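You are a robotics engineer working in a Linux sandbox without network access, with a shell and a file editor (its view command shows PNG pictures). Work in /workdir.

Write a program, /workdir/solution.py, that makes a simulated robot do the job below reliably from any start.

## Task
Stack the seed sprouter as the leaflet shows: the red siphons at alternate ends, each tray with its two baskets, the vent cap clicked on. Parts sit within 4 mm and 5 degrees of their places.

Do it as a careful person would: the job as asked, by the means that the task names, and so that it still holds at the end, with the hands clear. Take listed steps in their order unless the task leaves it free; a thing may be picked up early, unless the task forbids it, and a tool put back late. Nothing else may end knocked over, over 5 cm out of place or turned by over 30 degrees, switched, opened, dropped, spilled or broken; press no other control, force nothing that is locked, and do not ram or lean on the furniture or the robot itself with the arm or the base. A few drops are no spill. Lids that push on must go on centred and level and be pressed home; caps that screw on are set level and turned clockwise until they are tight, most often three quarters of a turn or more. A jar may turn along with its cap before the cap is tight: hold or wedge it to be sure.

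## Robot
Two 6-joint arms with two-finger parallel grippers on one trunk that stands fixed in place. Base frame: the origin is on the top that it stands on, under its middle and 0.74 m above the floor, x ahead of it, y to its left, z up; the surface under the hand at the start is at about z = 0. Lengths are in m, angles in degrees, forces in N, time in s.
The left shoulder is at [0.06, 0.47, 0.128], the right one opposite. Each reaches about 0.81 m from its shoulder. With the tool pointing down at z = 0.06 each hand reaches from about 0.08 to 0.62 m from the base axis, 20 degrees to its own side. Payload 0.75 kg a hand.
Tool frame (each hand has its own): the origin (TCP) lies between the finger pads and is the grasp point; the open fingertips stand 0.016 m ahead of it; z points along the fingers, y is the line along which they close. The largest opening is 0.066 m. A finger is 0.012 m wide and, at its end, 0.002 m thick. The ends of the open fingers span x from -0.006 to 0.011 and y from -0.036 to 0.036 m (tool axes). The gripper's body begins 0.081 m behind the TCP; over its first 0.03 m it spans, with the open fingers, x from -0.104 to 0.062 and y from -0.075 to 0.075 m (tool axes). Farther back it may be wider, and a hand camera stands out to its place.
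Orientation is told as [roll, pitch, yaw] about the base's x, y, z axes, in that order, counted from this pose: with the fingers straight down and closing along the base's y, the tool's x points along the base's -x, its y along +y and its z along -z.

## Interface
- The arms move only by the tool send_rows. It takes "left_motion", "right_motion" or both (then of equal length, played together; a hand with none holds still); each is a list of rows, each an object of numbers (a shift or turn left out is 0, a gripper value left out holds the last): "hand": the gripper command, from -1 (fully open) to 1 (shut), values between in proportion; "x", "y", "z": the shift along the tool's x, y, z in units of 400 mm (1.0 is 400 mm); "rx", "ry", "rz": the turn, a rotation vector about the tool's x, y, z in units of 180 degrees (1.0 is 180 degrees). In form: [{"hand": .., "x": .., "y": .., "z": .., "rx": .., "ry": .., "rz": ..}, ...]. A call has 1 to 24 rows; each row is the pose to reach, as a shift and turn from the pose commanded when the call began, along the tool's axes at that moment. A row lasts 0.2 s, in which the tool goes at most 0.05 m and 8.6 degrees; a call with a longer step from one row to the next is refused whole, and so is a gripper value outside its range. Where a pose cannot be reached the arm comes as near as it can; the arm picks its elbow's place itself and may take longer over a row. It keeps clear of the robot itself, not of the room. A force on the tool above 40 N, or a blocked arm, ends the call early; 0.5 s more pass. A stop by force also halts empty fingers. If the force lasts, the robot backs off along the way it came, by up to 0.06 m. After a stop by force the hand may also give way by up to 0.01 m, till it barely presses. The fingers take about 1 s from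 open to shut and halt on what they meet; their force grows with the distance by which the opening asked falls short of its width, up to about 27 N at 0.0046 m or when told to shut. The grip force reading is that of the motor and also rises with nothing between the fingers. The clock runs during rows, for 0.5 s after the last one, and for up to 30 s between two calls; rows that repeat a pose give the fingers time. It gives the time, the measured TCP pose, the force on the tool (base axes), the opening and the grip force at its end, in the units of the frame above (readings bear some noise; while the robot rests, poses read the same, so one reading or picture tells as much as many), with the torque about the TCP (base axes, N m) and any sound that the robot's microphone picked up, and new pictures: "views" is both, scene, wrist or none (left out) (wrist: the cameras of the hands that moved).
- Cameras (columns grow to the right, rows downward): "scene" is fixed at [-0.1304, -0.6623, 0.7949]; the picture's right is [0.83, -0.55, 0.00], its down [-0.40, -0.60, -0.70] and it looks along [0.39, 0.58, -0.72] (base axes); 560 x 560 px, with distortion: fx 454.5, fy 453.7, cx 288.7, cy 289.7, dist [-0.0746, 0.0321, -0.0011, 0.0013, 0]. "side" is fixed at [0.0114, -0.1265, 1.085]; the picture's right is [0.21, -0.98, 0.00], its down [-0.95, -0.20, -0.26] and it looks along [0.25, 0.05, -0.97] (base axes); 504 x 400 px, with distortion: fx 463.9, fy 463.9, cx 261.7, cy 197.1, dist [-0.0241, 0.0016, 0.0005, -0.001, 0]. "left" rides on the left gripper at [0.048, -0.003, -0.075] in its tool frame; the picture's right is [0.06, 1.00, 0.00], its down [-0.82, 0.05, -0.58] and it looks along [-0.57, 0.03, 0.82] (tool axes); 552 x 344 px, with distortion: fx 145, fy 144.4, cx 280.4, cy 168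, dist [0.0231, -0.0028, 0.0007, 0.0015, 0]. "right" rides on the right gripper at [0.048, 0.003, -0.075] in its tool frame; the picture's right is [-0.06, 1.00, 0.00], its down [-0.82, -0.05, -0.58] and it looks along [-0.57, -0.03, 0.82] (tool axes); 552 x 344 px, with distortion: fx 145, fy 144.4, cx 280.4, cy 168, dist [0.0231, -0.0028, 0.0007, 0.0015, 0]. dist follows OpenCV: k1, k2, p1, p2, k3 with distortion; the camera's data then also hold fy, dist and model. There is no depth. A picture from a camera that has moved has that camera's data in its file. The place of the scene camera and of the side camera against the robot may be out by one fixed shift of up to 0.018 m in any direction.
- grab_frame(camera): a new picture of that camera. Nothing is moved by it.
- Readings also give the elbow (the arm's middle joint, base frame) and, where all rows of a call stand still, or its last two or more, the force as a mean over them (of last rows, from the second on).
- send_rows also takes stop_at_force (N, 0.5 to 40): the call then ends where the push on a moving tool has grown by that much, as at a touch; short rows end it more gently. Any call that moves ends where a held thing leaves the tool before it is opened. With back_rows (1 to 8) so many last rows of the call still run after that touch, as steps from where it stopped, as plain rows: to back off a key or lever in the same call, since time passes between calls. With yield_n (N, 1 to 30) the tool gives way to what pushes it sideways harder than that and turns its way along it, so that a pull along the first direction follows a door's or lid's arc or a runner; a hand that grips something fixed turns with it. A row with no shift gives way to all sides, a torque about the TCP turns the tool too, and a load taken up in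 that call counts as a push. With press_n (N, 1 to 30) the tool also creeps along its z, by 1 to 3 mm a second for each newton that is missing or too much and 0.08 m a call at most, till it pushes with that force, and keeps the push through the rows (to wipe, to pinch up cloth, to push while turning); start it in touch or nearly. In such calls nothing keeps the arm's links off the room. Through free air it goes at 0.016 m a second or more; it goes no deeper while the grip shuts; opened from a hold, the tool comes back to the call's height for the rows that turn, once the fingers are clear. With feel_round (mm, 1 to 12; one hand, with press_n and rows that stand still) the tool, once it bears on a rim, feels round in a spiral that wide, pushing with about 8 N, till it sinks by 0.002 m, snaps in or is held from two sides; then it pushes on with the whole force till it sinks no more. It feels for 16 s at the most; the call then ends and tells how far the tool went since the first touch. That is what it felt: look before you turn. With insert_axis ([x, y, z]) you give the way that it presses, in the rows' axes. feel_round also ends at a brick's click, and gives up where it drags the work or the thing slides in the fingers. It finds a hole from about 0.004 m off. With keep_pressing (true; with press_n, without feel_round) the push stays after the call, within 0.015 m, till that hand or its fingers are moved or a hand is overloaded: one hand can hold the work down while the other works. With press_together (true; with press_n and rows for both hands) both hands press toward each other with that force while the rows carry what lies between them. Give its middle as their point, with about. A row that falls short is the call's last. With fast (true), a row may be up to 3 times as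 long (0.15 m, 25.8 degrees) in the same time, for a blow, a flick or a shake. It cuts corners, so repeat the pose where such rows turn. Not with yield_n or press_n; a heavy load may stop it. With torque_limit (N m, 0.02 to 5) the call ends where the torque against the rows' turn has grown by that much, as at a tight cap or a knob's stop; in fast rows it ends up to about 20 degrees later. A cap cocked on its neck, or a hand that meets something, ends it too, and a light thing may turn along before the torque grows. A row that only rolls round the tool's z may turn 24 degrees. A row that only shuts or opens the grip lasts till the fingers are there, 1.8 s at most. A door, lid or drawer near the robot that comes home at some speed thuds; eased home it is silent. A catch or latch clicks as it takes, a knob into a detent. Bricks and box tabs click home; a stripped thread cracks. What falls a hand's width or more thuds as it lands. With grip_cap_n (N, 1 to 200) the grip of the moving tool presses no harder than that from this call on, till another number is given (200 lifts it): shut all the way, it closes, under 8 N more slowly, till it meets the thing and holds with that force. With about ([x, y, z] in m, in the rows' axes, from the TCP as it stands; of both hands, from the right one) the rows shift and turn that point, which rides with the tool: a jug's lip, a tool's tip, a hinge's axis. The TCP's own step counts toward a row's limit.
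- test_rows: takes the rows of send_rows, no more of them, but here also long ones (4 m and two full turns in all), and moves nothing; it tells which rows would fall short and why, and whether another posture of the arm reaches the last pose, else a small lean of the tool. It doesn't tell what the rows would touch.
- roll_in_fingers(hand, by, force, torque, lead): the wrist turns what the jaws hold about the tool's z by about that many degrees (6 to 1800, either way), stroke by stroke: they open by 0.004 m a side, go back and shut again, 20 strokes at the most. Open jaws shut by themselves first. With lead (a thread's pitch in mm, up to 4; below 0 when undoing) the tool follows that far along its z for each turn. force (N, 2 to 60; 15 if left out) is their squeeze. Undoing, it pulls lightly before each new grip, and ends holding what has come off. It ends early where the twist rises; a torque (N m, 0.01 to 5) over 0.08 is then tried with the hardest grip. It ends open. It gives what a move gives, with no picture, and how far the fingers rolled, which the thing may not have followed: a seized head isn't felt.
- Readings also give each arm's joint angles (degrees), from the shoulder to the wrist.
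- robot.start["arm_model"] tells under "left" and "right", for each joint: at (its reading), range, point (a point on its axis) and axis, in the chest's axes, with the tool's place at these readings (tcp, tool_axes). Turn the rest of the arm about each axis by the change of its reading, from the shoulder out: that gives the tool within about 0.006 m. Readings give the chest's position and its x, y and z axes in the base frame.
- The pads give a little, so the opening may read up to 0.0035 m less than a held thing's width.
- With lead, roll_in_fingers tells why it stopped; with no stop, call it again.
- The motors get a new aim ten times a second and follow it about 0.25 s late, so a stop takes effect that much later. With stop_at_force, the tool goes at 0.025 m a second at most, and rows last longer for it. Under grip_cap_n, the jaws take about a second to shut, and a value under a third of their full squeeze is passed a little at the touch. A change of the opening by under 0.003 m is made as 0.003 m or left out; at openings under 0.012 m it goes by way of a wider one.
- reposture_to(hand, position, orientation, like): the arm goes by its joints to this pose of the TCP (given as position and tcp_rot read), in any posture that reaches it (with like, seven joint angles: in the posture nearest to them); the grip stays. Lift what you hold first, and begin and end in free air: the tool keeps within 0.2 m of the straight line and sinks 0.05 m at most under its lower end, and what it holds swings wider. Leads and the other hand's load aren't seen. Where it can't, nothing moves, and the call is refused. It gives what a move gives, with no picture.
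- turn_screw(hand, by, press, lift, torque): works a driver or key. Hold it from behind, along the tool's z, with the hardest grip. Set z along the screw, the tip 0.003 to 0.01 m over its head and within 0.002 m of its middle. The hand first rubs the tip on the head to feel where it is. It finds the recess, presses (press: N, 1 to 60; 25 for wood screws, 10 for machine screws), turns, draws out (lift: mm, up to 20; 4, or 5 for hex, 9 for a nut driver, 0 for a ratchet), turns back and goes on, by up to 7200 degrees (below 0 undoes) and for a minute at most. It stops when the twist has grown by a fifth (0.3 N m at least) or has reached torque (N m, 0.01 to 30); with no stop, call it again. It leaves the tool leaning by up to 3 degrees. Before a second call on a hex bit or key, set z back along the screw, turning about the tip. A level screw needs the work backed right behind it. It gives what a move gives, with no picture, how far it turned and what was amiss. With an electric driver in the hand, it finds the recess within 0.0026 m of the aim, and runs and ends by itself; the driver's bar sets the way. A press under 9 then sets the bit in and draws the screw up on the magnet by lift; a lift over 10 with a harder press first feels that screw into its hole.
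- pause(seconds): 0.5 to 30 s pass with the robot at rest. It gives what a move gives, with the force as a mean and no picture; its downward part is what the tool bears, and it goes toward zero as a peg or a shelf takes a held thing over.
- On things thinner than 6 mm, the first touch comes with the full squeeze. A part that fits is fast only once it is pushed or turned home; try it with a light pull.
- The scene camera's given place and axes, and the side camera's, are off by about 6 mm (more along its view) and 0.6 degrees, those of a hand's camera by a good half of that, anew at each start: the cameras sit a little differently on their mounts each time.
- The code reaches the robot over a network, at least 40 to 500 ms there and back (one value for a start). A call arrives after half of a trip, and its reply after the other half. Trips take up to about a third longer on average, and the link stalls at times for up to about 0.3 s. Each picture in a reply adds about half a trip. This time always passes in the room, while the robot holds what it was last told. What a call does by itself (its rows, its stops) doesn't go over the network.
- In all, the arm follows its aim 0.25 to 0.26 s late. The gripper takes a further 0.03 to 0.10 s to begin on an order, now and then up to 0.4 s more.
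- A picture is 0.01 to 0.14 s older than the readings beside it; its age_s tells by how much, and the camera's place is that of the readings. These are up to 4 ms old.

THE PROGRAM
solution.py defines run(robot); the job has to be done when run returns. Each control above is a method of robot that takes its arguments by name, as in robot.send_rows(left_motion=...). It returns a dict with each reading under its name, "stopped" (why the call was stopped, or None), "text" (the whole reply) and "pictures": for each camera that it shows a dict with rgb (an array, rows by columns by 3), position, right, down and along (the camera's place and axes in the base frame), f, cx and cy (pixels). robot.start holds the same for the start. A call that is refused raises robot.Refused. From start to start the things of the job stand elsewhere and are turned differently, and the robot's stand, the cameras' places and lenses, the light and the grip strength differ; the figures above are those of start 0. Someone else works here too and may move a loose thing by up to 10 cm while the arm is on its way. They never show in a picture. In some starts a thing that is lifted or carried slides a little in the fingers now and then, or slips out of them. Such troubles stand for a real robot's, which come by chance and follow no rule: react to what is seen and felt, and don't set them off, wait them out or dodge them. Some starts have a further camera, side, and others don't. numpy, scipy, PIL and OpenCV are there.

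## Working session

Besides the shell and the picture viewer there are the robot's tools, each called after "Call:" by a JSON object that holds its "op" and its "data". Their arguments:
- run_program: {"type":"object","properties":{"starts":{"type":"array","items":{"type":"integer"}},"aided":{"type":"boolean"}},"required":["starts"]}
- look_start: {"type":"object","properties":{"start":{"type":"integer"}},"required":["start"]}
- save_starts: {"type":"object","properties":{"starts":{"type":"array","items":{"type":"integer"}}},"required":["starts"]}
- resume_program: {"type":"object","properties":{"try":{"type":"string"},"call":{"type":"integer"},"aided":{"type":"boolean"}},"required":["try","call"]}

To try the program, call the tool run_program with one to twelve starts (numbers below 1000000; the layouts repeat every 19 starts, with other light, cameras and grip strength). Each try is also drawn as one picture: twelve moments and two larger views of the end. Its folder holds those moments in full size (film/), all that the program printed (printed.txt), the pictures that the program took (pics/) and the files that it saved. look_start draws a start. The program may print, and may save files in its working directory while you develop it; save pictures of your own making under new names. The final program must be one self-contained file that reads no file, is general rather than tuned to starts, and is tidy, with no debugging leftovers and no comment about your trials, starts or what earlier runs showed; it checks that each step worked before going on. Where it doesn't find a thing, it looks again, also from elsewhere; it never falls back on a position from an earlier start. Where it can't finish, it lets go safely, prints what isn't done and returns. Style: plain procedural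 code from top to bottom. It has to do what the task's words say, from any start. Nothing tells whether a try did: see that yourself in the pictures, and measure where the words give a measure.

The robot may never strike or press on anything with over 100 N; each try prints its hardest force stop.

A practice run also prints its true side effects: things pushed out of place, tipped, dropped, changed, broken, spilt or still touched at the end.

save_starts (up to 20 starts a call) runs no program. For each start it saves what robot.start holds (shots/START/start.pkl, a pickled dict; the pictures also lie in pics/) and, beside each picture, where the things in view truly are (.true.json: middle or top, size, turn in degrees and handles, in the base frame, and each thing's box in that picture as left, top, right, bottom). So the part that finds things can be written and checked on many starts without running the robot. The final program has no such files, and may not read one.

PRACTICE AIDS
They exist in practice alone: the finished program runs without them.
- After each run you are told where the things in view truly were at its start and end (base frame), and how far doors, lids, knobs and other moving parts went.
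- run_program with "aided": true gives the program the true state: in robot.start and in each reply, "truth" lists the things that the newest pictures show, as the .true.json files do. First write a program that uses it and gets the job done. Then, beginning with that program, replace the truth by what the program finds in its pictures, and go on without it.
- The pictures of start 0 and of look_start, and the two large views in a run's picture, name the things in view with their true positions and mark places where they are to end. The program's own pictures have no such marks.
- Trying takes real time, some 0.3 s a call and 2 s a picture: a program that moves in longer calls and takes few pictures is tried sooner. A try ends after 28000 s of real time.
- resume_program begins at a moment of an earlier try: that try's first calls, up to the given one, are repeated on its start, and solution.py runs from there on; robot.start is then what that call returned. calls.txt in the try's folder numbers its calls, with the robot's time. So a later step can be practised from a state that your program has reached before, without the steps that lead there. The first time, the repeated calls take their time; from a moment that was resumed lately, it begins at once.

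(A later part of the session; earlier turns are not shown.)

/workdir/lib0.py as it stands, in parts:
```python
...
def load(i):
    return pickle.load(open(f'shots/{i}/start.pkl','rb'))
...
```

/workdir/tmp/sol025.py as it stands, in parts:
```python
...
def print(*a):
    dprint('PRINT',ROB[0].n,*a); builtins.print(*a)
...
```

Call:
{"op": "run_program", "data": {"starts": [76,77,78,79,80,81,82,83,84,85,86,87], "aided": true}}

```text
start 76: the program ran to its end; ended at 992 s after 543 calls; force stops 0; side effects: none; picture: runs/025_start76/film.png
truly, at the start (base frame, m): sprouter dish middle [0.23, -0.02, 0.026], turned -90.0 degrees; sprouter tray middle [0.09, 0.227, 0.023], turned 34.0 degrees; siphon cap middle [0.133, 0.076, 0.015], turned -96.0 degrees; green seed basket middle [0.446, 0.252, 0.015], turned 113.0 degrees; green seed basket middle [0.44, 0.113, 0.015], turned -90.0 degrees; sprouter tray middle [0.07, -0.303, 0.023], turned 175.0 degrees; siphon cap middle [0.126, 0.028, 0.015], turned 156.0 degrees; orange seed basket middle [0.373, 0.011, 0.015], turned -99.0 degrees; orange seed basket middle [0.393, -0.085, 0.015], turned -122.0 degrees; sprouter tray middle [0.293, 0.247, 0.023], turned -90.0 degrees; siphon cap middle [0.126, -0.032, 0.015], turned 75.0 degrees; purple seed basket middle [0.353, -0.195, 0.015], turned 6.0 degrees; purple seed basket middle [0.361, -0.308, 0.015], turned -1.0 degrees; sprouter lid middle [0.244, -0.275, 0.014], turned -83.0 degrees; vent cap middle [0.093, -0.136, 0.011], turned 72.0 degrees; sprouter leaflet middle [0.554, -0.29, 0.133], turned -90.0 degrees
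truly, at the end (base frame, m): sprouter dish middle [0.23, -0.02, 0.026], turned -90.0 degrees; sprouter tray middle [0.231, -0.019, 0.152], turned -90.0 degrees; siphon cap middle [0.23, -0.083, 0.153], turned -141.0 degrees; green seed basket middle [0.232, 0.036, 0.071], turned -90.0 degrees; green seed basket middle [0.232, -0.029, 0.071], turned -90.0 degrees; sprouter tray middle [0.231, -0.02, 0.111], turned 90.0 degrees; siphon cap middle [0.232, 0.044, 0.112], turned -159.0 degrees; orange seed basket middle [0.233, -0.014, 0.112], turned 90.0 degrees; orange seed basket middle [0.233, -0.075, 0.112], turned -90.0 degrees; sprouter tray middle [0.231, -0.02, 0.07], turned -90.0 degrees; siphon cap middle [0.231, -0.083, 0.071], turned 149.0 degrees; purple seed basket middle [0.231, 0.037, 0.153], turned -90.0 degrees; purple seed basket middle [0.231, -0.025, 0.153], turned 90.0 degrees; sprouter lid middle [0.23, -0.02, 0.184], turned 90.0 degrees; vent cap middle [0.23, -0.02, 0.191], turned -46.0 degrees; sprouter leaflet middle [0.554, -0.29, 0.133], turned -90.0 degrees
the green basket is not where it was; trying again
The sprouter is stacked.

start 77: the program ran to its end; ended at 1132 s after 558 calls; force stops 0; side effects: none; picture: runs/025_start77/film.png
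truly, at the start (base frame, m): sprouter dish middle [0.287, 0.059, 0.026], turned -86.0 degrees; sprouter tray middle [0.061, 0.228, 0.023], turned 1.0 degrees; siphon cap middle [0.077, 0.055, 0.015], turned -165.0 degrees; green seed basket middle [0.441, 0.353, 0.015], turned 114.0 degrees; green seed basket middle [0.399, 0.193, 0.015], turned -174.0 degrees; sprouter tray middle [0.069, -0.216, 0.023], turned 59.0 degrees; siphon cap middle [0.169, 0.138, 0.015], turned -90.0 degrees; orange seed basket middle [0.532, 0.079, 0.015], turned 38.0 degrees; orange seed basket middle [0.419, -0.008, 0.015], turned 29.0 degrees; sprouter tray middle [0.249, 0.285, 0.023], turned -90.0 degrees; siphon cap middle [0.084, -0.014, 0.015], turned 115.0 degrees; purple seed basket middle [0.444, -0.145, 0.015], turned -33.0 degrees; purple seed basket middle [0.45, -0.283, 0.015], turned -17.0 degrees; sprouter lid middle [0.321, -0.166, 0.014], turned 86.0 degrees; vent cap middle [0.206, -0.101, 0.011], turned 1.0 degrees; sprouter leaflet middle [0.604, -0.24, 0.133], turned -90.0 degrees
truly, at the end (base frame, m): sprouter dish middle [0.287, 0.058, 0.026], turned -86.0 degrees; sprouter tray middle [0.288, 0.058, 0.152], turned -86.0 degrees; siphon cap middle [0.284, 0.12, 0.112], turned 32.0 degrees; green seed basket middle [0.284, 0.114, 0.071], turned -86.0 degrees; green seed basket middle [0.288, 0.049, 0.071], turned -87.0 degrees; sprouter tray middle [0.288, 0.057, 0.111], turned 94.0 degrees; siphon cap middle [0.292, -0.006, 0.071], turned -132.0 degrees; orange seed basket middle [0.288, 0.063, 0.112], turned 94.0 degrees; orange seed basket middle [0.293, 0.001, 0.112], turned -87.0 degrees; sprouter tray middle [0.288, 0.058, 0.07], turned -86.0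 degrees; siphon cap middle [0.292, -0.006, 0.153], turned -106.0 degrees; purple seed basket middle [0.283, 0.113, 0.153], turned 94.0 degrees; purple seed basket middle [0.289, 0.051, 0.153], turned -86.0 degrees; sprouter lid middle [0.287, 0.058, 0.184], turned 94.0 degrees; vent cap middle [0.287, 0.058, 0.191], turned -13.0 degrees
The sprouter is stacked.

start 78: the program ran to its end; ended at 1020 s after 497 calls; force stops 0; side effects: none; picture: runs/025_start78/film.png
truly, at the start (base frame, m): sprouter dish middle [0.316, -0.013, 0.026], turned -88.0 degrees; sprouter tray middle [0.226, 0.231, 0.023], turned -95.0 degrees; siphon cap middle [0.226, 0.022, 0.015], turned 97.0 degrees; green seed basket middle [0.511, 0.349, 0.015], turned 31.0 degrees; green seed basket middle [0.539, 0.137, 0.015], turned -109.0 degrees; sprouter tray middle [0.264, -0.261, 0.023], turned -92.0 degrees; siphon cap middle [0.175, 0.101, 0.015], turned 140.0 degrees; orange seed basket middle [0.468, 0.027, 0.015], turned -174.0 degrees; orange seed basket middle [0.467, -0.076, 0.015], turned -83.0 degrees; sprouter tray middle [0.353, 0.239, 0.023], turned -95.0 degrees; siphon cap middle [0.114, 0.082, 0.015], turned 154.0 degrees; purple seed basket middle [0.481, -0.244, 0.015], turned -9.0 degrees; purple seed basket middle [0.468, -0.409, 0.015], turned -64.0 degrees; sprouter lid middle [0.38, -0.221, 0.014], turned -87.0 degrees; vent cap middle [0.192, -0.057, 0.011], turned -179.0 degrees; sprouter leaflet middle [0.644, -0.189, 0.133], turned -89.0 degrees
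truly, at the end (base frame, m): sprouter dish middle [0.316, -0.013, 0.026], turned -88.0 degrees; sprouter tray middle [0.318, -0.011, 0.152], turned -88.0 degrees; siphon cap middle [0.319, -0.075, 0.071], turned -5.0 degrees; green seed basket middle [0.314, 0.044, 0.071], turned 92.0 degrees; green seed basket middle [0.317, -0.02, 0.071], turned -88.0 degrees; sprouter tray middle [0.317, -0.012, 0.111], turned 92.0 degrees; siphon cap middle [0.315, 0.051, 0.112], turned -16.0 degrees; orange seed basket middle [0.316, -0.005, 0.112], turned -89.0 degrees; orange seed basket middle [0.32, -0.067, 0.112], turned 92.0 degrees; sprouter tray middle [0.316, -0.012, 0.07], turned -88.0 degrees; siphon cap middle [0.32, -0.075, 0.153], turned -120.0 degrees; purple seed basket middle [0.319, -0.018, 0.153], turned -88.0 degrees; purple seed basket middle [0.317, 0.044, 0.153], turned -88.0 degrees; sprouter lid middle [0.317, -0.012, 0.184], turned 92.0 degrees; vent cap middle [0.317, -0.012, 0.191], turned -175.0 degrees
the green basket is not where it was; trying again
The sprouter is stacked.

start 79: the program ran to its end; ended at 910 s after 491 calls; force stops 0; side effects: none; picture: runs/025_start79/film.png
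truly, at the start (base frame, m): sprouter dish middle [0.332, -0.026, 0.026], turned -95.0 degrees; sprouter tray middle [0.176, 0.213, 0.023], turned 122.0 degrees; siphon cap middle [0.142, 0.034, 0.015], turned 123.0 degrees; green seed basket middle [0.514, 0.355, 0.015], turned 149.0 degrees; green seed basket middle [0.523, 0.15, 0.015], turned -54.0 degrees; sprouter tray middle [0.153, -0.178, 0.023], turned 174.0 degrees; siphon cap middle [0.217, 0.083, 0.015], turned -145.0 degrees; orange seed basket middle [0.505, 0.034, 0.015], turned -2.0 degrees; orange seed basket middle [0.465, -0.081, 0.015], turned -8.0 degrees; sprouter tray middle [0.375, 0.229, 0.023], turned -91.0 degrees; siphon cap middle [0.209, -0.007, 0.015], turned 135.0 degrees; purple seed basket middle [0.461, -0.206, 0.015], turned -5.0 degrees; purple seed basket middle [0.474, -0.315, 0.015], turned 178.0 degrees; sprouter lid middle [0.331, -0.294, 0.014], turned -99.0 degrees; vent cap middle [0.209, -0.058, 0.011], turned -25.0 degrees; sprouter leaflet middle [0.631, -0.334, 0.133], turned -93.0 degrees
truly, at the end (base frame, m): sprouter dish middle [0.332, -0.026, 0.026], turned -95.0 degrees; sprouter tray middle [0.333, -0.026, 0.07], turned -95.0 degrees; siphon cap middle [0.326, -0.09, 0.153], turned -161.0 degrees; green seed basket middle [0.338, 0.031, 0.071], turned -96.0 degrees; green seed basket middle [0.333, -0.034, 0.071], turned -96.0 degrees; sprouter tray middle [0.333, -0.026, 0.111], turned 84.0 degrees; siphon cap middle [0.339, 0.037, 0.112], turned -71.0 degrees; orange seed basket middle [0.335, -0.019, 0.112], turned 84.0 degrees; orange seed basket middle [0.327, -0.082, 0.112], turned -96.0 degrees; sprouter tray middle [0.332, -0.027, 0.152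], turned -96.0 degrees; siphon cap middle [0.327, -0.088, 0.071], turned 103.0 degrees; purple seed basket middle [0.337, 0.029, 0.153], turned 84.0 degrees; purple seed basket middle [0.33, -0.035, 0.153], turned -95.0 degrees; sprouter lid middle [0.332, -0.027, 0.184], turned 84.0 degrees; vent cap middle [0.332, -0.027, 0.191], turned -24.0 degrees; sprouter leaflet middle [0.631, -0.334, 0.133], turned -93.0 degrees
The sprouter is stacked.

start 80: the program ran to its end; ended at 1267 s after 664 calls; force stops 0; side effects: none; picture: runs/025_start80/film.png
truly, at the start (base frame, m): sprouter dish middle [0.264, -0.009, 0.026], turned -85.0 degrees; sprouter tray middle [0.142, 0.226, 0.023], turned -96.0 degrees; siphon cap middle [0.158, 0.082, 0.015], turned -68.0 degrees; green seed basket middle [0.442, 0.319, 0.015], turned -96.0 degrees; green seed basket middle [0.578, 0.128, 0.015], turned -135.0 degrees; sprouter tray middle [0.045, -0.219, 0.023], turned 12.0 degrees; siphon cap middle [0.169, 0.027, 0.015], turned 105.0 degrees; orange seed basket middle [0.378, 0.041, 0.015], turned 174.0 degrees; orange seed basket middle [0.407, -0.063, 0.015], turned -176.0 degrees; sprouter tray middle [0.297, 0.238, 0.023], turned -76.0 degrees; siphon cap middle [0.099, -0.001, 0.015], turned -11.0 degrees; purple seed basket middle [0.373, -0.179, 0.015], turned 7.0 degrees; purple seed basket middle [0.42, -0.293, 0.015], turned -10.0 degrees; sprouter lid middle [0.288, -0.378, 0.014], turned 118.0 degrees; vent cap middle [0.123, -0.088, 0.011], turned -56.0 degrees; sprouter leaflet middle [0.583, -0.263, 0.133], turned -93.0 degrees
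truly, at the end (base frame, m): sprouter dish middle [0.264, -0.008, 0.026], turned -85.0 degrees; sprouter tray middle [0.264, -0.007, 0.152], turned -85.0 degrees; siphon cap middle [0.26, 0.057, 0.112], turned 73.0 degrees; green seed basket middle [0.259, 0.048, 0.071], turned -86.0 degrees; green seed basket middle [0.266, -0.015, 0.071], turned -85.0 degrees; sprouter tray middle [0.265, -0.007, 0.111], turned 95.0 degrees; siphon cap middle [0.27, -0.07, 0.071], turned 9.0 degrees; orange seed basket middle [0.269, -0.063, 0.112], turned -85.0 degrees; orange seed basket middle [0.265, 0.0, 0.112], turned 95.0 degrees; sprouter tray middle [0.265, -0.008, 0.07], turned -85.0 degrees; siphon cap middle [0.269, -0.07, 0.153], turned 113.0 degrees; purple seed basket middle [0.26, 0.049, 0.153], turned -85.0 degrees; purple seed basket middle [0.266, -0.013, 0.153], turned -85.0 degrees; sprouter lid middle [0.264, -0.008, 0.184], turned -85.0 degrees; vent cap middle [0.264, -0.008, 0.191], turned -7.0 degrees; sprouter leaflet middle [0.583, -0.263, 0.133], turned -93.0 degrees
the orange basket does not go home; trying again
The sprouter is stacked.

start 81: the program ran to its end; ended at 1056 s after 518 calls; force stops 0; side effects: none; picture: runs/025_start81/film.png
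truly, at the start (base frame, m): sprouter dish middle [0.328, -0.026, 0.026], turned -88.0 degrees; sprouter tray middle [0.17, 0.255, 0.023], turned -148.0 degrees; siphon cap middle [0.177, -0.011, 0.015], turned 52.0 degrees; green seed basket middle [0.372, 0.366, 0.015], turned 32.0 degrees; green seed basket middle [0.594, 0.156, 0.015], turned -94.0 degrees; sprouter tray middle [0.153, -0.246, 0.023], turned -121.0 degrees; siphon cap middle [0.124, -0.044, 0.015], turned 143.0 degrees; orange seed basket middle [0.587, 0.006, 0.015], turned 167.0 degrees; orange seed basket middle [0.494, -0.07, 0.015], turned 177.0 degrees; sprouter tray middle [0.378, 0.187, 0.023], turned -94.0 degrees; siphon cap middle [0.239, 0.046, 0.015], turned -90.0 degrees; purple seed basket middle [0.457, -0.195, 0.015], turned -174.0 degrees; purple seed basket middle [0.445, -0.322, 0.015], turned -127.0 degrees; sprouter lid middle [0.311, -0.272, 0.014], turned -93.0 degrees; vent cap middle [0.231, -0.113, 0.011], turned -8.0 degrees; sprouter leaflet middle [0.654, -0.299, 0.133], turned -90.0 degrees
truly, at the end (base frame, m): sprouter dish middle [0.328, -0.026, 0.026], turned -88.0 degrees; sprouter tray middle [0.326, -0.026, 0.152], turned -88.0 degrees; siphon cap middle [0.325, 0.037, 0.112], turned 102.0 degrees; green seed basket middle [0.326, 0.03, 0.071], turned -88.0 degrees; green seed basket middle [0.327, -0.034, 0.071], turned -89.0 degrees; sprouter tray middle [0.327, -0.026, 0.111], turned 92.0 degrees; siphon cap middle [0.328, -0.09, 0.153], turned -142.0 degrees; orange seed basket middle [0.327, -0.019, 0.112], turned 91.0 degrees; orange seed basket middle [0.33, -0.081, 0.112], turned -88.0 degrees; sprouter tray middle [0.327, -0.026, 0.07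], turned -88.0 degrees; siphon cap middle [0.329, -0.089, 0.071], turned 17.0 degrees; purple seed basket middle [0.325, -0.034, 0.153], turned -88.0 degrees; purple seed basket middle [0.324, 0.029, 0.153], turned 92.0 degrees; sprouter lid middle [0.327, -0.026, 0.184], turned 92.0 degrees; vent cap middle [0.327, -0.026, 0.191], turned 75.0 degrees
the siphon is not where it was; trying again
The sprouter is stacked.

start 82: the program ran to its end; ended at 978 s after 541 calls; force stops 0; side effects: none; picture: runs/025_start82/film.png
truly, at the start (base frame, m): sprouter dish middle [0.362, -0.04, 0.026], turned -79.0 degrees; sprouter tray middle [0.169, 0.241, 0.023], turned -116.0 degrees; siphon cap middle [0.233, 0.106, 0.015], turned 148.0 degrees; green seed basket middle [0.658, 0.178, 0.015], turned 117.0 degrees; green seed basket middle [0.486, 0.167, 0.015], turned -15.0 degrees; sprouter tray middle [0.108, -0.228, 0.023], turned -141.0 degrees; siphon cap middle [0.165, -0.036, 0.015], turned 7.0 degrees; orange seed basket middle [0.531, 0.036, 0.015], turned 11.0 degrees; orange seed basket middle [0.481, -0.077, 0.015], turned 0.0 degrees; sprouter tray middle [0.366, 0.22, 0.023], turned -78.0 degrees; siphon cap middle [0.156, -0.078, 0.015], turned -93.0 degrees; purple seed basket middle [0.486, -0.19, 0.015], turned 0.0 degrees; purple seed basket middle [0.462, -0.331, 0.015], turned 21.0 degrees; sprouter lid middle [0.325, -0.273, 0.014], turned -74.0 degrees; vent cap middle [0.098, -0.061, 0.011], turned -81.0 degrees; sprouter leaflet middle [0.641, -0.268, 0.133], turned -86.0 degrees
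truly, at the end (base frame, m): sprouter dish middle [0.362, -0.04, 0.026], turned -79.0 degrees; sprouter tray middle [0.362, -0.04, 0.07], turned -79.0 degrees; siphon cap middle [0.351, 0.022, 0.112], turned 71.0 degrees; green seed basket middle [0.364, -0.047, 0.071], turned 101.0 degrees; green seed basket middle [0.352, 0.015, 0.071], turned 101.0 degrees; sprouter tray middle [0.363, -0.041, 0.111], turned 101.0 degrees; siphon cap middle [0.375, -0.103, 0.153], turned 105.0 degrees; orange seed basket middle [0.362, -0.034, 0.112], turned 101.0 degrees; orange seed basket middle [0.374, -0.097, 0.112], turned -79.0 degrees; sprouter tray middle [0.363, -0.04, 0.152], turned -79.0 degrees; siphon cap middle [0.375, -0.103, 0.071], turned 78.0 degrees; purple seed basket middle [0.365, -0.049, 0.153], turned -79.0 degrees; purple seed basket middle [0.353, 0.014, 0.153], turned 101.0 degrees; sprouter lid middle [0.362, -0.04, 0.184], turned 101.0 degrees; vent cap middle [0.362, -0.04, 0.191], turned 111.0 degrees
The sprouter is stacked.

start 83: the program ran to its end; ended at 901 s after 527 calls; force stops 0; side effects: none; picture: runs/025_start83/film.png
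truly, at the start (base frame, m): sprouter dish middle [0.346, -0.022, 0.026], turned -102.0 degrees; sprouter tray middle [0.174, 0.173, 0.023], turned 180.0 degrees; siphon cap middle [0.202, 0.077, 0.015], turned -18.0 degrees; green seed basket middle [0.599, 0.18, 0.015], turned 171.0 degrees; green seed basket middle [0.507, 0.185, 0.015], turned 15.0 degrees; sprouter tray middle [0.177, -0.27, 0.023], turned 65.0 degrees; siphon cap middle [0.166, -0.085, 0.015], turned -144.0 degrees; orange seed basket middle [0.522, 0.064, 0.015], turned -39.0 degrees; orange seed basket middle [0.469, -0.068, 0.015], turned 2.0 degrees; sprouter tray middle [0.376, 0.218, 0.023], turned -81.0 degrees; siphon cap middle [0.114, -0.099, 0.015], turned -137.0 degrees; purple seed basket middle [0.494, -0.185, 0.015], turned 85.0 degrees; purple seed basket middle [0.494, -0.31, 0.015], turned 25.0 degrees; sprouter lid middle [0.358, -0.262, 0.014], turned -73.0 degrees; vent cap middle [0.213, -0.011, 0.011], turned -43.0 degrees; sprouter leaflet middle [0.654, -0.29, 0.133], turned -90.0 degrees
truly, at the end (base frame, m): sprouter dish middle [0.346, -0.022, 0.026], turned -102.0 degrees; sprouter tray middle [0.346, -0.021, 0.07], turned -102.0 degrees; siphon cap middle [0.36, 0.04, 0.112], turned -153.0 degrees; green seed basket middle [0.357, 0.034, 0.071], turned 78.0 degrees; green seed basket middle [0.344, -0.028, 0.071], turned 78.0 degrees; sprouter tray middle [0.346, -0.022, 0.111], turned 78.0 degrees; siphon cap middle [0.334, -0.083, 0.071], turned -66.0 degrees; orange seed basket middle [0.349, -0.016, 0.112], turned -102.0 degrees; orange seed basket middle [0.335, -0.077, 0.112], turned -102.0 degrees; sprouter tray middle [0.346, -0.022, 0.152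], turned -102.0 degrees; siphon cap middle [0.333, -0.084, 0.153], turned -59.0 degrees; purple seed basket middle [0.359, 0.033, 0.153], turned 78.0 degrees; purple seed basket middle [0.346, -0.029, 0.153], turned 78.0 degrees; sprouter lid middle [0.345, -0.023, 0.184], turned -102.0 degrees; vent cap middle [0.345, -0.023, 0.191], turned 34.0 degrees
the stack is not where it was; trying again
The sprouter is stacked.

start 84: the program ran to its end; ended at 913 s after 538 calls; force stops 0; side effects: none; picture: runs/025_start84/film.png
truly, at the start (base frame, m): sprouter dish middle [0.341, -0.022, 0.026], turned -89.0 degrees; sprouter tray middle [0.198, 0.21, 0.023], turned -171.0 degrees; siphon cap middle [0.196, 0.046, 0.015], turned -120.0 degrees; green seed basket middle [0.501, 0.265, 0.015], turned 19.0 degrees; green seed basket middle [0.531, 0.156, 0.015], turned -6.0 degrees; sprouter tray middle [0.108, -0.232, 0.023], turned 45.0 degrees; siphon cap middle [0.24, 0.008, 0.015], turned -88.0 degrees; orange seed basket middle [0.59, 0.048, 0.015], turned 132.0 degrees; orange seed basket middle [0.45, -0.078, 0.015], turned -5.0 degrees; sprouter tray middle [0.371, 0.186, 0.023], turned -85.0 degrees; siphon cap middle [0.16, -0.013, 0.015], turned -138.0 degrees; purple seed basket middle [0.491, -0.25, 0.015], turned 158.0 degrees; purple seed basket middle [0.424, -0.407, 0.015], turned 67.0 degrees; sprouter lid middle [0.372, -0.238, 0.014], turned -92.0 degrees; vent cap middle [0.254, -0.18, 0.011], turned 84.0 degrees; sprouter leaflet middle [0.657, -0.279, 0.133], turned -90.0 degrees
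truly, at the end (base frame, m): sprouter dish middle [0.341, -0.022, 0.026], turned -89.0 degrees; sprouter tray middle [0.341, -0.022, 0.07], turned -89.0 degrees; siphon cap middle [0.341, -0.086, 0.153], turned 151.0 degrees; green seed basket middle [0.342, 0.035, 0.071], turned 91.0 degrees; green seed basket middle [0.343, -0.031, 0.071], turned 91.0 degrees; sprouter tray middle [0.341, -0.023, 0.111], turned 91.0 degrees; siphon cap middle [0.343, -0.085, 0.071], turned 10.0 degrees; orange seed basket middle [0.342, -0.08, 0.112], turned 91.0 degrees; orange seed basket middle [0.341, -0.016, 0.112], turned -89.0 degrees; sprouter tray middle [0.341, -0.022, 0.152], turned -89.0 degrees; siphon cap middle [0.34, 0.041, 0.112], turned 90.0 degrees; purple seed basket middle [0.341, 0.034, 0.153], turned -89.0 degrees; purple seed basket middle [0.341, -0.032, 0.153], turned 91.0 degrees; sprouter lid middle [0.341, -0.022, 0.184], turned 91.0 degrees; vent cap middle [0.341, -0.022, 0.191], turned 114.0 degrees
The sprouter is stacked.

start 85: the program ran to its end; ended at 835 s after 474 calls; force stops 0; side effects: none; picture: runs/025_start85/film.png
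truly, at the start (base frame, m): sprouter dish middle [0.332, -0.027, 0.026], turned -94.0 degrees; sprouter tray middle [0.176, 0.215, 0.023], turned -91.0 degrees; siphon cap middle [0.182, 0.067, 0.015], turned -79.0 degrees; green seed basket middle [0.553, 0.284, 0.015], turned -68.0 degrees; green seed basket middle [0.612, 0.064, 0.015], turned 146.0 degrees; sprouter tray middle [0.147, -0.23, 0.023], turned 178.0 degrees; siphon cap middle [0.217, -0.06, 0.015], turned -168.0 degrees; orange seed basket middle [0.501, 0.124, 0.015], turned -100.0 degrees; orange seed basket middle [0.455, -0.072, 0.015], turned 153.0 degrees; sprouter tray middle [0.34, 0.224, 0.023], turned -88.0 degrees; siphon cap middle [0.207, 0.027, 0.015], turned -93.0 degrees; purple seed basket middle [0.485, -0.186, 0.015], turned -18.0 degrees; purple seed basket middle [0.413, -0.398, 0.015], turned 84.0 degrees; sprouter lid middle [0.377, -0.24, 0.014], turned -90.0 degrees; vent cap middle [0.153, -0.057, 0.011], turned 136.0 degrees; sprouter leaflet middle [0.652, -0.277, 0.133], turned -89.0 degrees
truly, at the end (base frame, m): sprouter dish middle [0.332, -0.027, 0.026], turned -94.0 degrees; sprouter tray middle [0.333, -0.026, 0.152], turned -94.0 degrees; siphon cap middle [0.338, 0.038, 0.112], turned -99.0 degrees; green seed basket middle [0.332, -0.035, 0.071], turned -94.0 degrees; green seed basket middle [0.335, 0.03, 0.071], turned 86.0 degrees; sprouter tray middle [0.333, -0.025, 0.111], turned 86.0 degrees; siphon cap middle [0.329, -0.089, 0.071], turned -87.0 degrees; orange seed basket middle [0.335, -0.019, 0.112], turned -93.0 degrees; orange seed basket middle [0.331, -0.08, 0.112], turned -94.0 degrees; sprouter tray middle [0.333, -0.026, 0.07],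 turned -94.0 degrees; siphon cap middle [0.329, -0.089, 0.153], turned -160.0 degrees; purple seed basket middle [0.334, -0.032, 0.153], turned -94.0 degrees; purple seed basket middle [0.338, 0.031, 0.153], turned 87.0 degrees; sprouter lid middle [0.332, -0.026, 0.184], turned 86.0 degrees; vent cap middle [0.332, -0.026, 0.191], turned 73.0 degrees
The sprouter is stacked.

start 86: the program ran to its end; ended at 952 s after 527 calls; force stops 0; side effects: none; picture: runs/025_start86/film.png
truly, at the start (base frame, m): sprouter dish middle [0.272, 0.035, 0.026], turned -85.0 degrees; sprouter tray middle [0.137, 0.258, 0.023], turned -20.0 degrees; siphon cap middle [0.152, 0.149, 0.015], turned -132.0 degrees; green seed basket middle [0.448, 0.372, 0.015], turned -86.0 degrees; green seed basket middle [0.489, 0.207, 0.015], turned -18.0 degrees; sprouter tray middle [0.151, -0.218, 0.023], turned -63.0 degrees; siphon cap middle [0.141, 0.073, 0.015], turned 4.0 degrees; orange seed basket middle [0.464, 0.085, 0.015], turned -156.0 degrees; orange seed basket middle [0.398, -0.03, 0.015], turned -14.0 degrees; sprouter tray middle [0.325, 0.251, 0.023], turned -85.0 degrees; siphon cap middle [0.114, 0.016, 0.015], turned 28.0 degrees; purple seed basket middle [0.415, -0.174, 0.015], turned -4.0 degrees; purple seed basket middle [0.353, -0.389, 0.015], turned -84.0 degrees; sprouter lid middle [0.311, -0.185, 0.014], turned -90.0 degrees; vent cap middle [0.145, -0.055, 0.011], turned 68.0 degrees; sprouter leaflet middle [0.604, -0.24, 0.133], turned -90.0 degrees
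truly, at the end (base frame, m): sprouter dish middle [0.272, 0.035, 0.026], turned -85.0 degrees; sprouter tray middle [0.272, 0.035, 0.07], turned -85.0 degrees; siphon cap middle [0.267, 0.098, 0.112], turned -45.0 degrees; green seed basket middle [0.268, 0.09, 0.071], turned 96.0 degrees; green seed basket middle [0.273, 0.028, 0.071], turned 96.0 degrees; sprouter tray middle [0.273, 0.035, 0.111], turned 96.0 degrees; siphon cap middle [0.279, -0.028, 0.071], turned 114.0 degrees; orange seed basket middle [0.274, 0.042, 0.112], turned -84.0 degrees; orange seed basket middle [0.278, -0.021, 0.112], turned 95.0 degrees; sprouter tray middle [0.272, 0.034, 0.152], turned -84.0 degrees; siphon cap middle [0.279, -0.028, 0.153], turned 155.0 degrees; purple seed basket middle [0.272, 0.027, 0.153], turned 96.0 degrees; purple seed basket middle [0.267, 0.091, 0.153], turned 95.0 degrees; sprouter lid middle [0.272, 0.034, 0.184], turned -84.0 degrees; vent cap middle [0.272, 0.034, 0.191], turned 33.0 degrees
The sprouter is stacked.

start 87: the program ran to its end; ended at 981 s after 510 calls; force stops 0; side effects: none; picture: runs/025_start87/film.png
truly, at the start (base frame, m): sprouter dish middle [0.265, -0.028, 0.026], turned -82.0 degrees; sprouter tray middle [0.108, 0.216, 0.023], turned 175.0 degrees; siphon cap middle [0.017, 0.093, 0.015], turned 29.0 degrees; green seed basket middle [0.264, 0.427, 0.015], turned 52.0 degrees; green seed basket middle [0.484, 0.107, 0.015], turned -69.0 degrees; sprouter tray middle [0.028, -0.259, 0.023], turned -171.0 degrees; siphon cap middle [0.137, -0.039, 0.015], turned 142.0 degrees; orange seed basket middle [0.386, 0.059, 0.015], turned 4.0 degrees; orange seed basket middle [0.393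, -0.082, 0.015], turned 1.0 degrees; sprouter tray middle [0.275, 0.2, 0.023], turned -94.0 degrees; siphon cap middle [0.136, 0.081, 0.015], turned -24.0 degrees; purple seed basket middle [0.331, -0.209, 0.015], turned -15.0 degrees; purple seed basket middle [0.346, -0.321, 0.015], turned 158.0 degrees; sprouter lid middle [0.212, -0.286, 0.014], turned -95.0 degrees; vent cap middle [0.084, -0.111, 0.011], turned -19.0 degrees; sprouter leaflet middle [0.541, -0.304, 0.133], turned -90.0 degrees
truly, at the end (base frame, m): sprouter dish middle [0.265, -0.028, 0.026], turned -82.0 degrees; sprouter tray middle [0.265, -0.028, 0.07], turned -82.0 degrees; siphon cap middle [0.273, -0.09, 0.153], turned 4.0 degrees; green seed basket middle [0.259, 0.027, 0.071], turned -82.0 degrees; green seed basket middle [0.267, -0.036, 0.071], turned -82.0 degrees; sprouter tray middle [0.265, -0.027, 0.111], turned 98.0 degrees; siphon cap middle [0.273, -0.09, 0.071], turned -135.0 degrees; orange seed basket middle [0.263, -0.02, 0.112], turned -82.0 degrees; orange seed basket middle [0.273, -0.081, 0.112], turned 98.0 degrees; sprouter tray middle [0.265, -0.027, 0.152], turned -82.0 degrees; siphon cap middle [0.257, 0.037, 0.112], turned 50.0 degrees; purple seed basket middle [0.256, 0.029, 0.153], turned -82.0 degrees; purple seed basket middle [0.266, -0.034, 0.153], turned -82.0 degrees; sprouter lid middle [0.264, -0.028, 0.184], turned 98.0 degrees; vent cap middle [0.264, -0.028, 0.191], turned -30.0 degrees; sprouter leaflet middle [0.541, -0.304, 0.133], turned -90.0 degrees
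the orange basket is not where it was; trying again
The sprouter is stacked.
```

```bash
cd /workdir; ls start0 start0/pics; ls runs/025_start84 | grep -v ov_ ; python -c "
import json
d=json.load(open('shots/0/pics/000_side.true.json')) if __import__('os').path.exists('shots/0/pics/000_side.true.json') else None
print(json.dumps(d)[:3000])"; grep -n "6\.6\|56\.5" *.py | grep -v solution | head -20
```

```text
start0:
pics

start0/pics:
000_left.json
000_left.png
000_right.json
000_right.png
000_scene.json
000_scene.png
000_side.json
000_side.png
calls.txt
dbg.txt
film
film.png
log.pkl
pics
printed.txt
rec.pkl
solution.py
{"time_s": 0.0, "things": [{"name": "sprouter dish", "centre": [0.23, -0.02, 0.026], "size": [0.2, 0.116, 0.052], "yaw": -90.0, "tilt": 0, "foot_top_z": [0.0, 0.052], "box": [195, 185, 286, 247]}, {"name": "sprouter tray", "centre": [0.09, 0.227, 0.023], "size": [0.176, 0.092, 0.046], "yaw": 34.0, "tilt": 0, "foot_top_z": [0.0, 0.046], "box": [87, 207, 153, 295]}, {"name": "siphon cap", "centre": [0.133, 0.076, 0.015], "size": [0.019, 0.019, 0.029], "yaw": -96.0, "tilt": 0, "foot_top_z": [0.0, 0.029], "box": [185, 242, 195, 252]}, {"name": "green seed basket", "centre": [0.446, 0.252, 0.015], "size": [0.055, 0.083, 0.03], "yaw": 113.0, "tilt": 0, "foot_top_z": [0.0, 0.03], "box": [143, 93, 165, 128]}, {"name": "green seed basket", "centre": [0.44, 0.113, 0.015], "size": [0.055, 0.083, 0.03], "yaw": -90.0, "tilt": 0, "foot_top_z": [0.0, 0.03], "box": [192, 106, 221, 141]}, {"name": "sprouter tray", "centre": [0.07, -0.303, 0.023], "size": [0.176, 0.092, 0.046], "yaw": 175.0, "tilt": 0, "foot_top_z": [0.0, 0.046], "box": [319, 265, 381, 357]}, {"name": "siphon cap", "centre": [0.126, 0.028, 0.015], "size": [0.019, 0.019, 0.029], "yaw": 156.0, "tilt": 0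, "foot_top_z": [0.0, 0.029], "box": [205, 250, 215, 259]}, {"name": "orange seed basket", "centre": [0.373, 0.011, 0.015], "size": [0.055, 0.083, 0.03], "yaw": -99.0, "tilt": 0, "foot_top_z": [0.0, 0.03], "box": [224, 138, 257, 175]}, {"name": "orange seed basket", "centre": [0.393, -0.085, 0.015], "size": [0.055, 0.083, 0.03], "yaw": -122.0, "tilt": 0, "foot_top_z": [0.0, 0.03], "box": [263, 138, 297, 174]}, {"name": "sprouter tray", "centre": [0.293, 0.247, 0.023], "size": [0.176, 0.092, 0.046], "yaw": -90.0, "tilt": 0, "foot_top_z": [0.0, 0.046], "box": [92, 138, 178, 193]}, {"name": "siphon cap", "centre": [0.126, -0.032, 0.015], "size": [0.019, 0.019, 0.029], "yaw": 75.0, "tilt": 0, "foot_top_z": [0.0, 0.029], "box": [231, 255, 240, 265]}, {"name": "purple seed basket", "centre": [0.353, -0.195, 0.015], "size": [0.055, 0.083, 0.03], "yaw": 6.0, "tilt": 0, "foot_top_z": [0.0, 0.03], "box": [305, 168, 341, 194]}, {"name": "purple seed basket", "centre": [0.361, -0.308, 0.015], "size": [0.055, 0.083, 0.03], "yaw": -1.0, "tilt": 0, "foot_top_z": [0.0, 0.03], "box": [377, 177, 390, 190]}, {"name": "sprouter lid", "centre": [0.244, -0.275, 0.014], "size": [0.176, 0.092, 0.027], "yaw": -83.0, "tilt": 0, "foot_top_z": [0.0, 0.027], "box": [310, 210, 386, 255]}, {"name": "vent cap", "centre": [0.093, -0.136, 0.011], "size": [0.032, 0.032, 0.021], "yaw": 72.0, "tilt": 0, "foot_top_z": [0.0, 0.021], "box": [270, 277, 284, 291]}, {"name": "sprouter leaflet", "centre": [0.554, -0.29, 0.133], "size": [0.42, 0.193, 0.265], "yaw": -90.0, "tilt": 0, "foot_top_z": [0.0, 0.265], "box": [297, 14, 514, 166]}]}
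```

View /workdir/start0/pics/000_side.png

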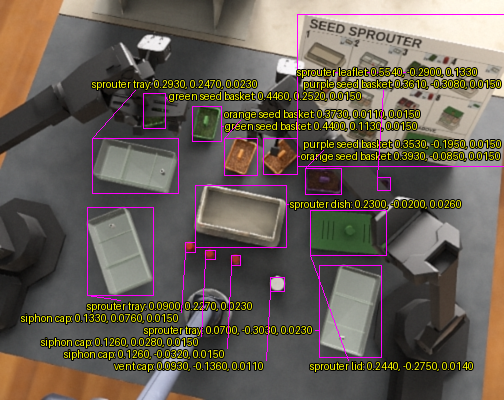

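```bash
cd /workdir && ls tmp | head -150 | tr '\n' ' '; grep -E "PICK|DONE" -n runs/025_start84/dbg.txt | head -50; ls runs/025_start84/film runs/025_start84/pics | head -40
```

```text
a.png all.py b.png c.png cal.pkl e1.pkl e2.pkl left.png mk.py o1 o1.txt o2 o2.txt patch_hat.py patch_hsl.py right.png rp.txt scene.png side.png snap sol014.py sol015.py sol016.py sol017.py sol018.py sol019.py sol020.py sol021.py sol022.py sol023.py sol024.py sol025.py src015 src017 src019 src020 src025 src_v1 v4a.txt v4b.txt views.pkl w10.pkl w1_new.txt w1_old.txt w4a.txt w4b.txt w6a.log w6a.pkl w6b.log w6b.pkl w8_base.pkl w8_hat.pkl w8_hsl.pkl x.py 2:PICK orange basket [0.478, -0.061, -0.0] right 90 0 cost 0.1 call 40 t 53.8
15:  DONE orange basket False
16:PICK tray [0.222, 0.221, -0.0] left 90 8 cost 0.3 call 70 t 123.3
34:  DONE tray True
35:PICK green basket [0.522, 0.282, 0.0] left 90 0 cost 2.8 call 99 t 195.3
54:  DONE green basket True
55:PICK green basket [0.553, 0.174, 0.0] left 90 -16 cost 1.5 call 133 t 249.2
84:  DONE green basket True
85:PICK siphon [0.266, 0.019, 0.0] right 0 8 cost 2.0 call 185 t 327.3
102:  DONE siphon True
103:PICK tray [0.14, -0.223, -0.0] right 90 0 cost 0.0 call 223 t 403.4
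119:  DONE tray True
120:PICK orange basket [0.613, 0.068, 0.0] left 0 32 cost 10.8 call 249 t 444.2
139:  DONE orange basket True
140:PICK orange basket [0.313, -0.271, -0.0] right 90 -8 cost 0.3 call 282 t 498.1
168:  DONE orange basket True
169:PICK siphon [0.187, -0.003, -0.0] left 0 0 cost 1.3 call 325 t 562.0
187:  DONE siphon True
188:PICK tray [0.394, 0.201, -0.0] left 90 8 cost 1.6 call 359 t 617.8
205:  DONE tray True
206:PICK purple basket [0.523, -0.232, -0.0] right 0 -16 cost 7.2 call 385 t 654.1
226:  DONE purple basket True
227:PICK purple basket [0.46, -0.39, -0.0] right 90 -8 cost 0.8 call 417 t 710.6
245:  DONE purple basket True
246:PICK siphon [0.222, 0.057, 0.0] right 0 0 cost 1.8 call 444 t 753.6
263:  DONE siphon True
264:PICK lid [0.404, -0.222, 0.0] right 120 -16 cost 1.1 call 468 t 787.8
280:  DONE lid True
281:PICK vent cap [0.285, -0.167, -0.0] right 0 -16 cost 1.0 call 497 t 838.6
299:  DONE vent cap True
runs/025_start84/film:
00_0s.png
01_25s.png
02_85s.png
03_111s.png
04_174s.png
05_219s.png
06_293s.png
07_367s.png
08_457s.png
09_569s.png
10_742s.png
11_913s.png

runs/025_start84/pics:
000_left.json
000_left.png
000_right.json
000_right.png
000_scene.json
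000_scene.png
000_side.json
000_side.png
005_left.json
005_left.png
007_left.json
007_left.png
009_left.json
009_left.png
012_left.json
012_left.png
014_left.json
014_left.png
016_left.json
016_left.png
019_left.json
019_left.png
021_left.json
021_left.png
024_left.json
```

```bash
cd /workdir && sed -n 227,263p runs/025_start84/dbg.txt | cut -c1-230; python - <<'EOF'
import cv2, glob, numpy as np
fs=sorted(glob.glob('runs/025_start84/pics/4[1-6]*_*.png'))
print(fs)
EOF
```

```text
PICK purple basket [0.46, -0.39, -0.0] right 90 -8 cost 0.8 call 417 t 710.6
   look 422 thing 1.00/0.70 base -   TRUE [0.424, -0.407] yaw 67.0 tilt 0 z [0.0, 0.03]
   look 424 thing 1.00/0.67 base -   TRUE [0.424, -0.407] yaw 67.0 tilt 0 z [0.0, 0.03]
   grip 6.7
   look 427 thing 1.00/0.55 base -   TRUE [0.424, -0.408] yaw 67.0 tilt 0 z [0.0, 0.03]
   look 429 thing 0.99/0.56 base -  d[  0.0   0.0  -0.2 |  0.3   0.0  -0.0] TRUE [0.423, -0.409] yaw 67.0 tilt 0 z [0.059, 0.089]
  PLACE on tray call 429
   look 432 thing 0.62/0.42 base 1.00/0.39 rel[ -0.6  -2.5  58.2 |  0.1   0.0  -0.4] d[  0.1   0.0  -0.1 |  0.1   0.0   0.0] TRUE [0.344, -0.033] yaw 90.0 tilt 1 z [0.194, 0.225]
  LOWER nudge [0. 0. 0.]
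   look 434 thing 0.60/0.41 base 1.00/0.51 rel[ -0.2  -1.1  42.0 |  0.2   0.1  -0.1] d[  0.0   0.0  -0.0 |  0.0   0.0  -0.0] TRUE [0.342, -0.032] yaw 91.0 tilt 0 z [0.178, 0.209]
   settle 1 [ -1.3  -0.5   0.6 |  0.7  -0.5   0.1] -> [  0.5   0.4   0.9 | -0.0  -0.1  -0.0]
   dip 436 rel[ -0.1  -0.0  31.0 |  0.2   0.4   0.1] lag 1.0 F [-3.7, -5.1, -1.1]
   step 437 rel[  0.9   0.4  22.7 |  0.3   0.2   0.3] lag 0.7 F [9.0, 17.0, 5.5]
   step 438 rel[  0.6  -0.1  15.5 |  0.1   0.2   0.1] lag 1.5 F [8.8, 15.9, 4.8]
   step 439 rel[  0.5  -0.1   6.5 |  0.2   0.3   0.1] lag 0.5 F [8.6, 15.0, 2.4]
   step 440 rel[  0.5  -0.2   1.6 | -0.1  -0.1   0.0] lag 3.6 F [9.3, 15.2, 4.8]
   look 441 thing 1.00/0.55 base 0.95/0.56 rel[  0.4  -0.0   1.3 | -0.3  -0.0  -0.1] d[ -0.1   0.3  -0.2 | -0.2   0.0  -0.1] TRUE [0.341, -0.032] yaw 91.0 tilt 1 z [0.138, 0.169]
   look 444 thing 1.00/0.67 base 1.00/0.56 rel[ -1.7   0.6   0.6 | -0.6  -0.4  -0.0]  TRUE [0.341, -0.032] yaw 91.0 tilt 0 z [0.138, 0.168]
  DONE purple basket True
PICK siphon [0.222, 0.057, 0.0] right 0 0 cost 1.8 call 444 t 753.6
   look 447 thing 1.00/1.00 base -   TRUE [0.196, 0.046] yaw -120.0 tilt 0 z [0.0, 0.029]
   look 449 thing 1.00/1.00 base -   TRUE [0.196, 0.046] yaw -120.0 tilt 0 z [0.0, 0.029]
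   settle 1 [ -1.4   1.1   0.4 |  0.1   0.2  -0.5] -> [  0.2   0.9   0.3 |  0.1  -0.2  -0.4]
   grip 17.8
   look 453 thing 1.00/0.36 base -   TRUE [0.196, 0.043] yaw -121.0 tilt 0 z [0.0, 0.029]
   look 455 thing 1.00/0.36 base -  d[  0.2  -0.0  -0.0 | -0.1  -0.1   0.0] TRUE [0.196, 0.042] yaw -121.0 tilt 0 z [0.062, 0.091]
  PLACE on tray call 455
   look 458 thing 1.00/0.38 base 1.00/0.39 rel[ -0.4  -0.3  61.0 |  0.1   0.2   0.1] d[ -0.1   0.0  -0.0 | -0.1   0.2  -0.0] TRUE [0.341, -0.087] yaw 151.0 tilt 0 z [0.198, 0.228]
  LOWER nudge [0. 0. 0.]
   look 460 thing 1.00/0.38 base 0.97/0.36 rel[  0.3   0.9  27.1 |  0.2   0.2  -0.2] d[ -0.1   0.0   0.0 | -0.0   0.2   0.0] TRUE [0.342, -0.087] yaw 151.0 tilt 1 z [0.165, 0.194]
   settle 1 [ -1.0  -0.1  -3.5 |  0.5  -0.2   0.2] -> [ -0.2  -0.1  -0.2 | -0.0  -0.3   0.2]
   dip 462 rel[ -0.5   0.6  10.2 | -0.8  -0.6  -0.2] lag -0.8 F [-4.5, -6.6, -1.4]
   step 463 rel[ -0.2   0.6   2.1 | -0.3  -0.1  -0.1] lag -0.9 F [10.4, 13.3, 3.6]
   step 464 rel[ -0.1   0.3   0.3 | -0.0   0.4   0.0] lag 3.3 F [9.6, 11.7, 3.9]
   look 465 thing 0.91/0.39 base 0.95/0.34 rel[ -0.4   0.5   0.3 |  0.1   0.6   0.0] d[ -0.1   0.0  -0.1 |  0.1   0.2  -0.0] TRUE [0.342, -0.087] yaw 151.0 tilt 0 z [0.138, 0.167]
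   look 468 thing 1.00/1.00 base 0.95/0.54 rel[  0.3  -0.5  -0.2 | -0.6  -0.3  -0.1]  TRUE [0.342, -0.087] yaw 151.0 tilt 0 z [0.138, 0.167]
  DONE siphon True
['runs/025_start84/pics/411_left.png', 'runs/025_start84/pics/413_left.png', 'runs/025_start84/pics/415_left.png', 'runs/025_start84/pics/419_left.png', 'runs/025_start84/pics/422_left.png', 'runs/025_start84/pics/425_left.png', 'runs/025_start84/pics/431_right.png', 'runs/025_start84/pics/433_right.png', 'runs/025_start84/pics/438_right.png', 'runs/025_start84/pics/440_right.png', 'runs/025_start84/pics/444_right.png', 'runs/025_start84/pics/446_right.png', 'runs/025_start84/pics/456_right.png', 'runs/025_start84/pics/459_right.png', 'runs/025_start84/pics/464_right.png', 'runs/025_start84/pics/466_right.png', 'runs/025_start84/pics/469_right.png']
```

```bash
cd /workdir && python - <<'EOF'
import cv2, numpy as np
ims=[cv2.resize(cv2.imread('runs/025_start84/pics/%s.png'%n)[40:260,130:430],None,fx=3,fy=3,interpolation=cv2.INTER_CUBIC) for n in ('446_right','469_right')]
cv2.imwrite('tmp/a.png',np.vstack(ims))
EOF
```

```text
(no output)
```

View /workdir/tmp/a.png

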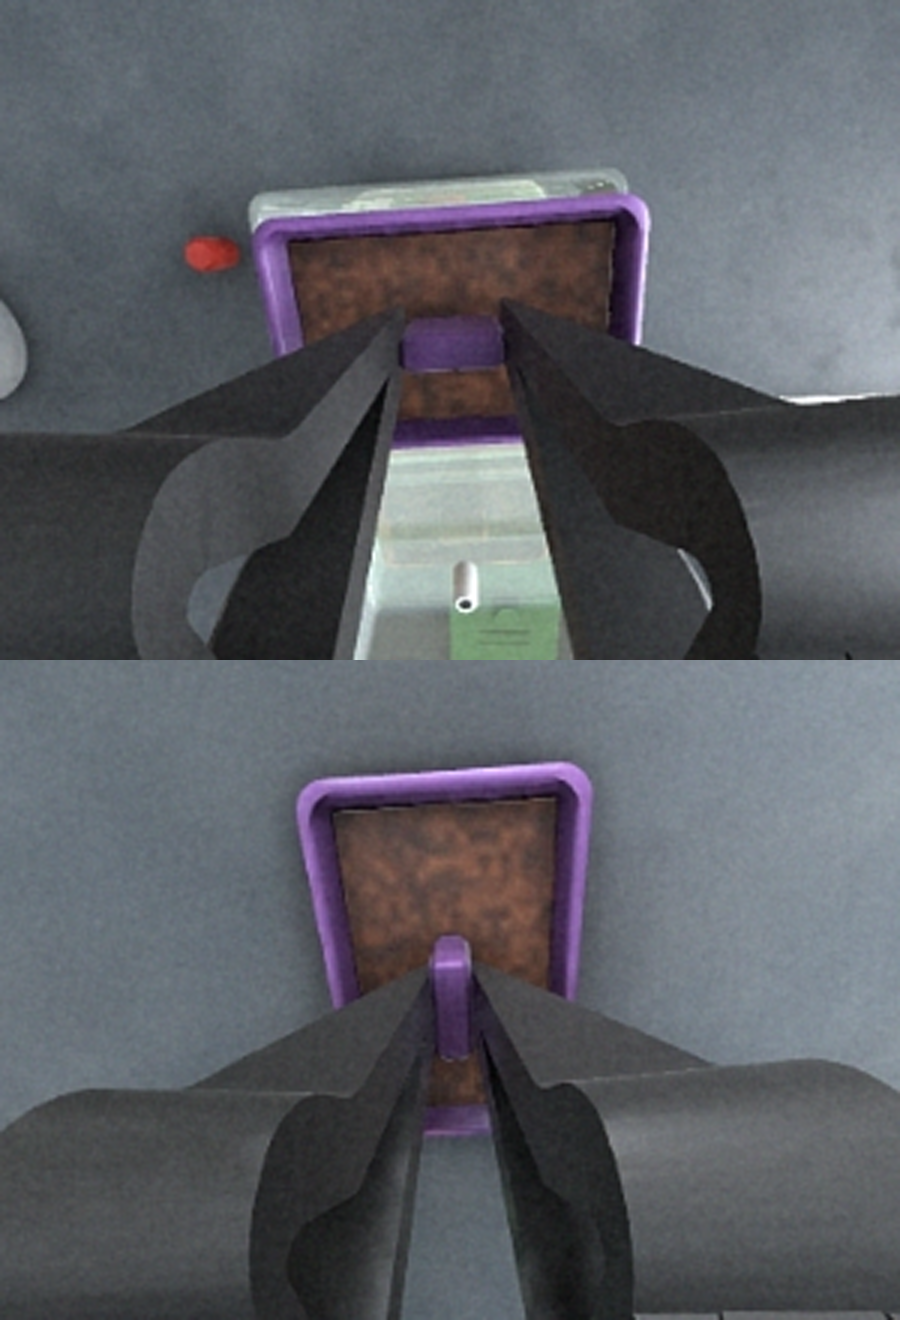

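```bash
cd /workdir && python - <<'EOF'
import cv2, numpy as np
ims=[cv2.imread('runs/025_start84/ov_%03d.jpg'%n) for n in (444,468)]
ims=[i[0:560,150:950] for i in ims]
cv2.imwrite('tmp/a.png',np.vstack(ims))
EOF
ls runs/025_start84/ov_3[5-9]*
```

```text
runs/025_start84/ov_356.jpg
runs/025_start84/ov_359.jpg
runs/025_start84/ov_363.jpg
runs/025_start84/ov_365.jpg
runs/025_start84/ov_369.jpg
runs/025_start84/ov_371.jpg
runs/025_start84/ov_373.jpg
runs/025_start84/ov_375.jpg
runs/025_start84/ov_379.jpg
runs/025_start84/ov_382.jpg
runs/025_start84/ov_385.jpg
runs/025_start84/ov_390.jpg
runs/025_start84/ov_392.jpg
runs/025_start84/ov_397.jpg
runs/025_start84/ov_399.jpg
```

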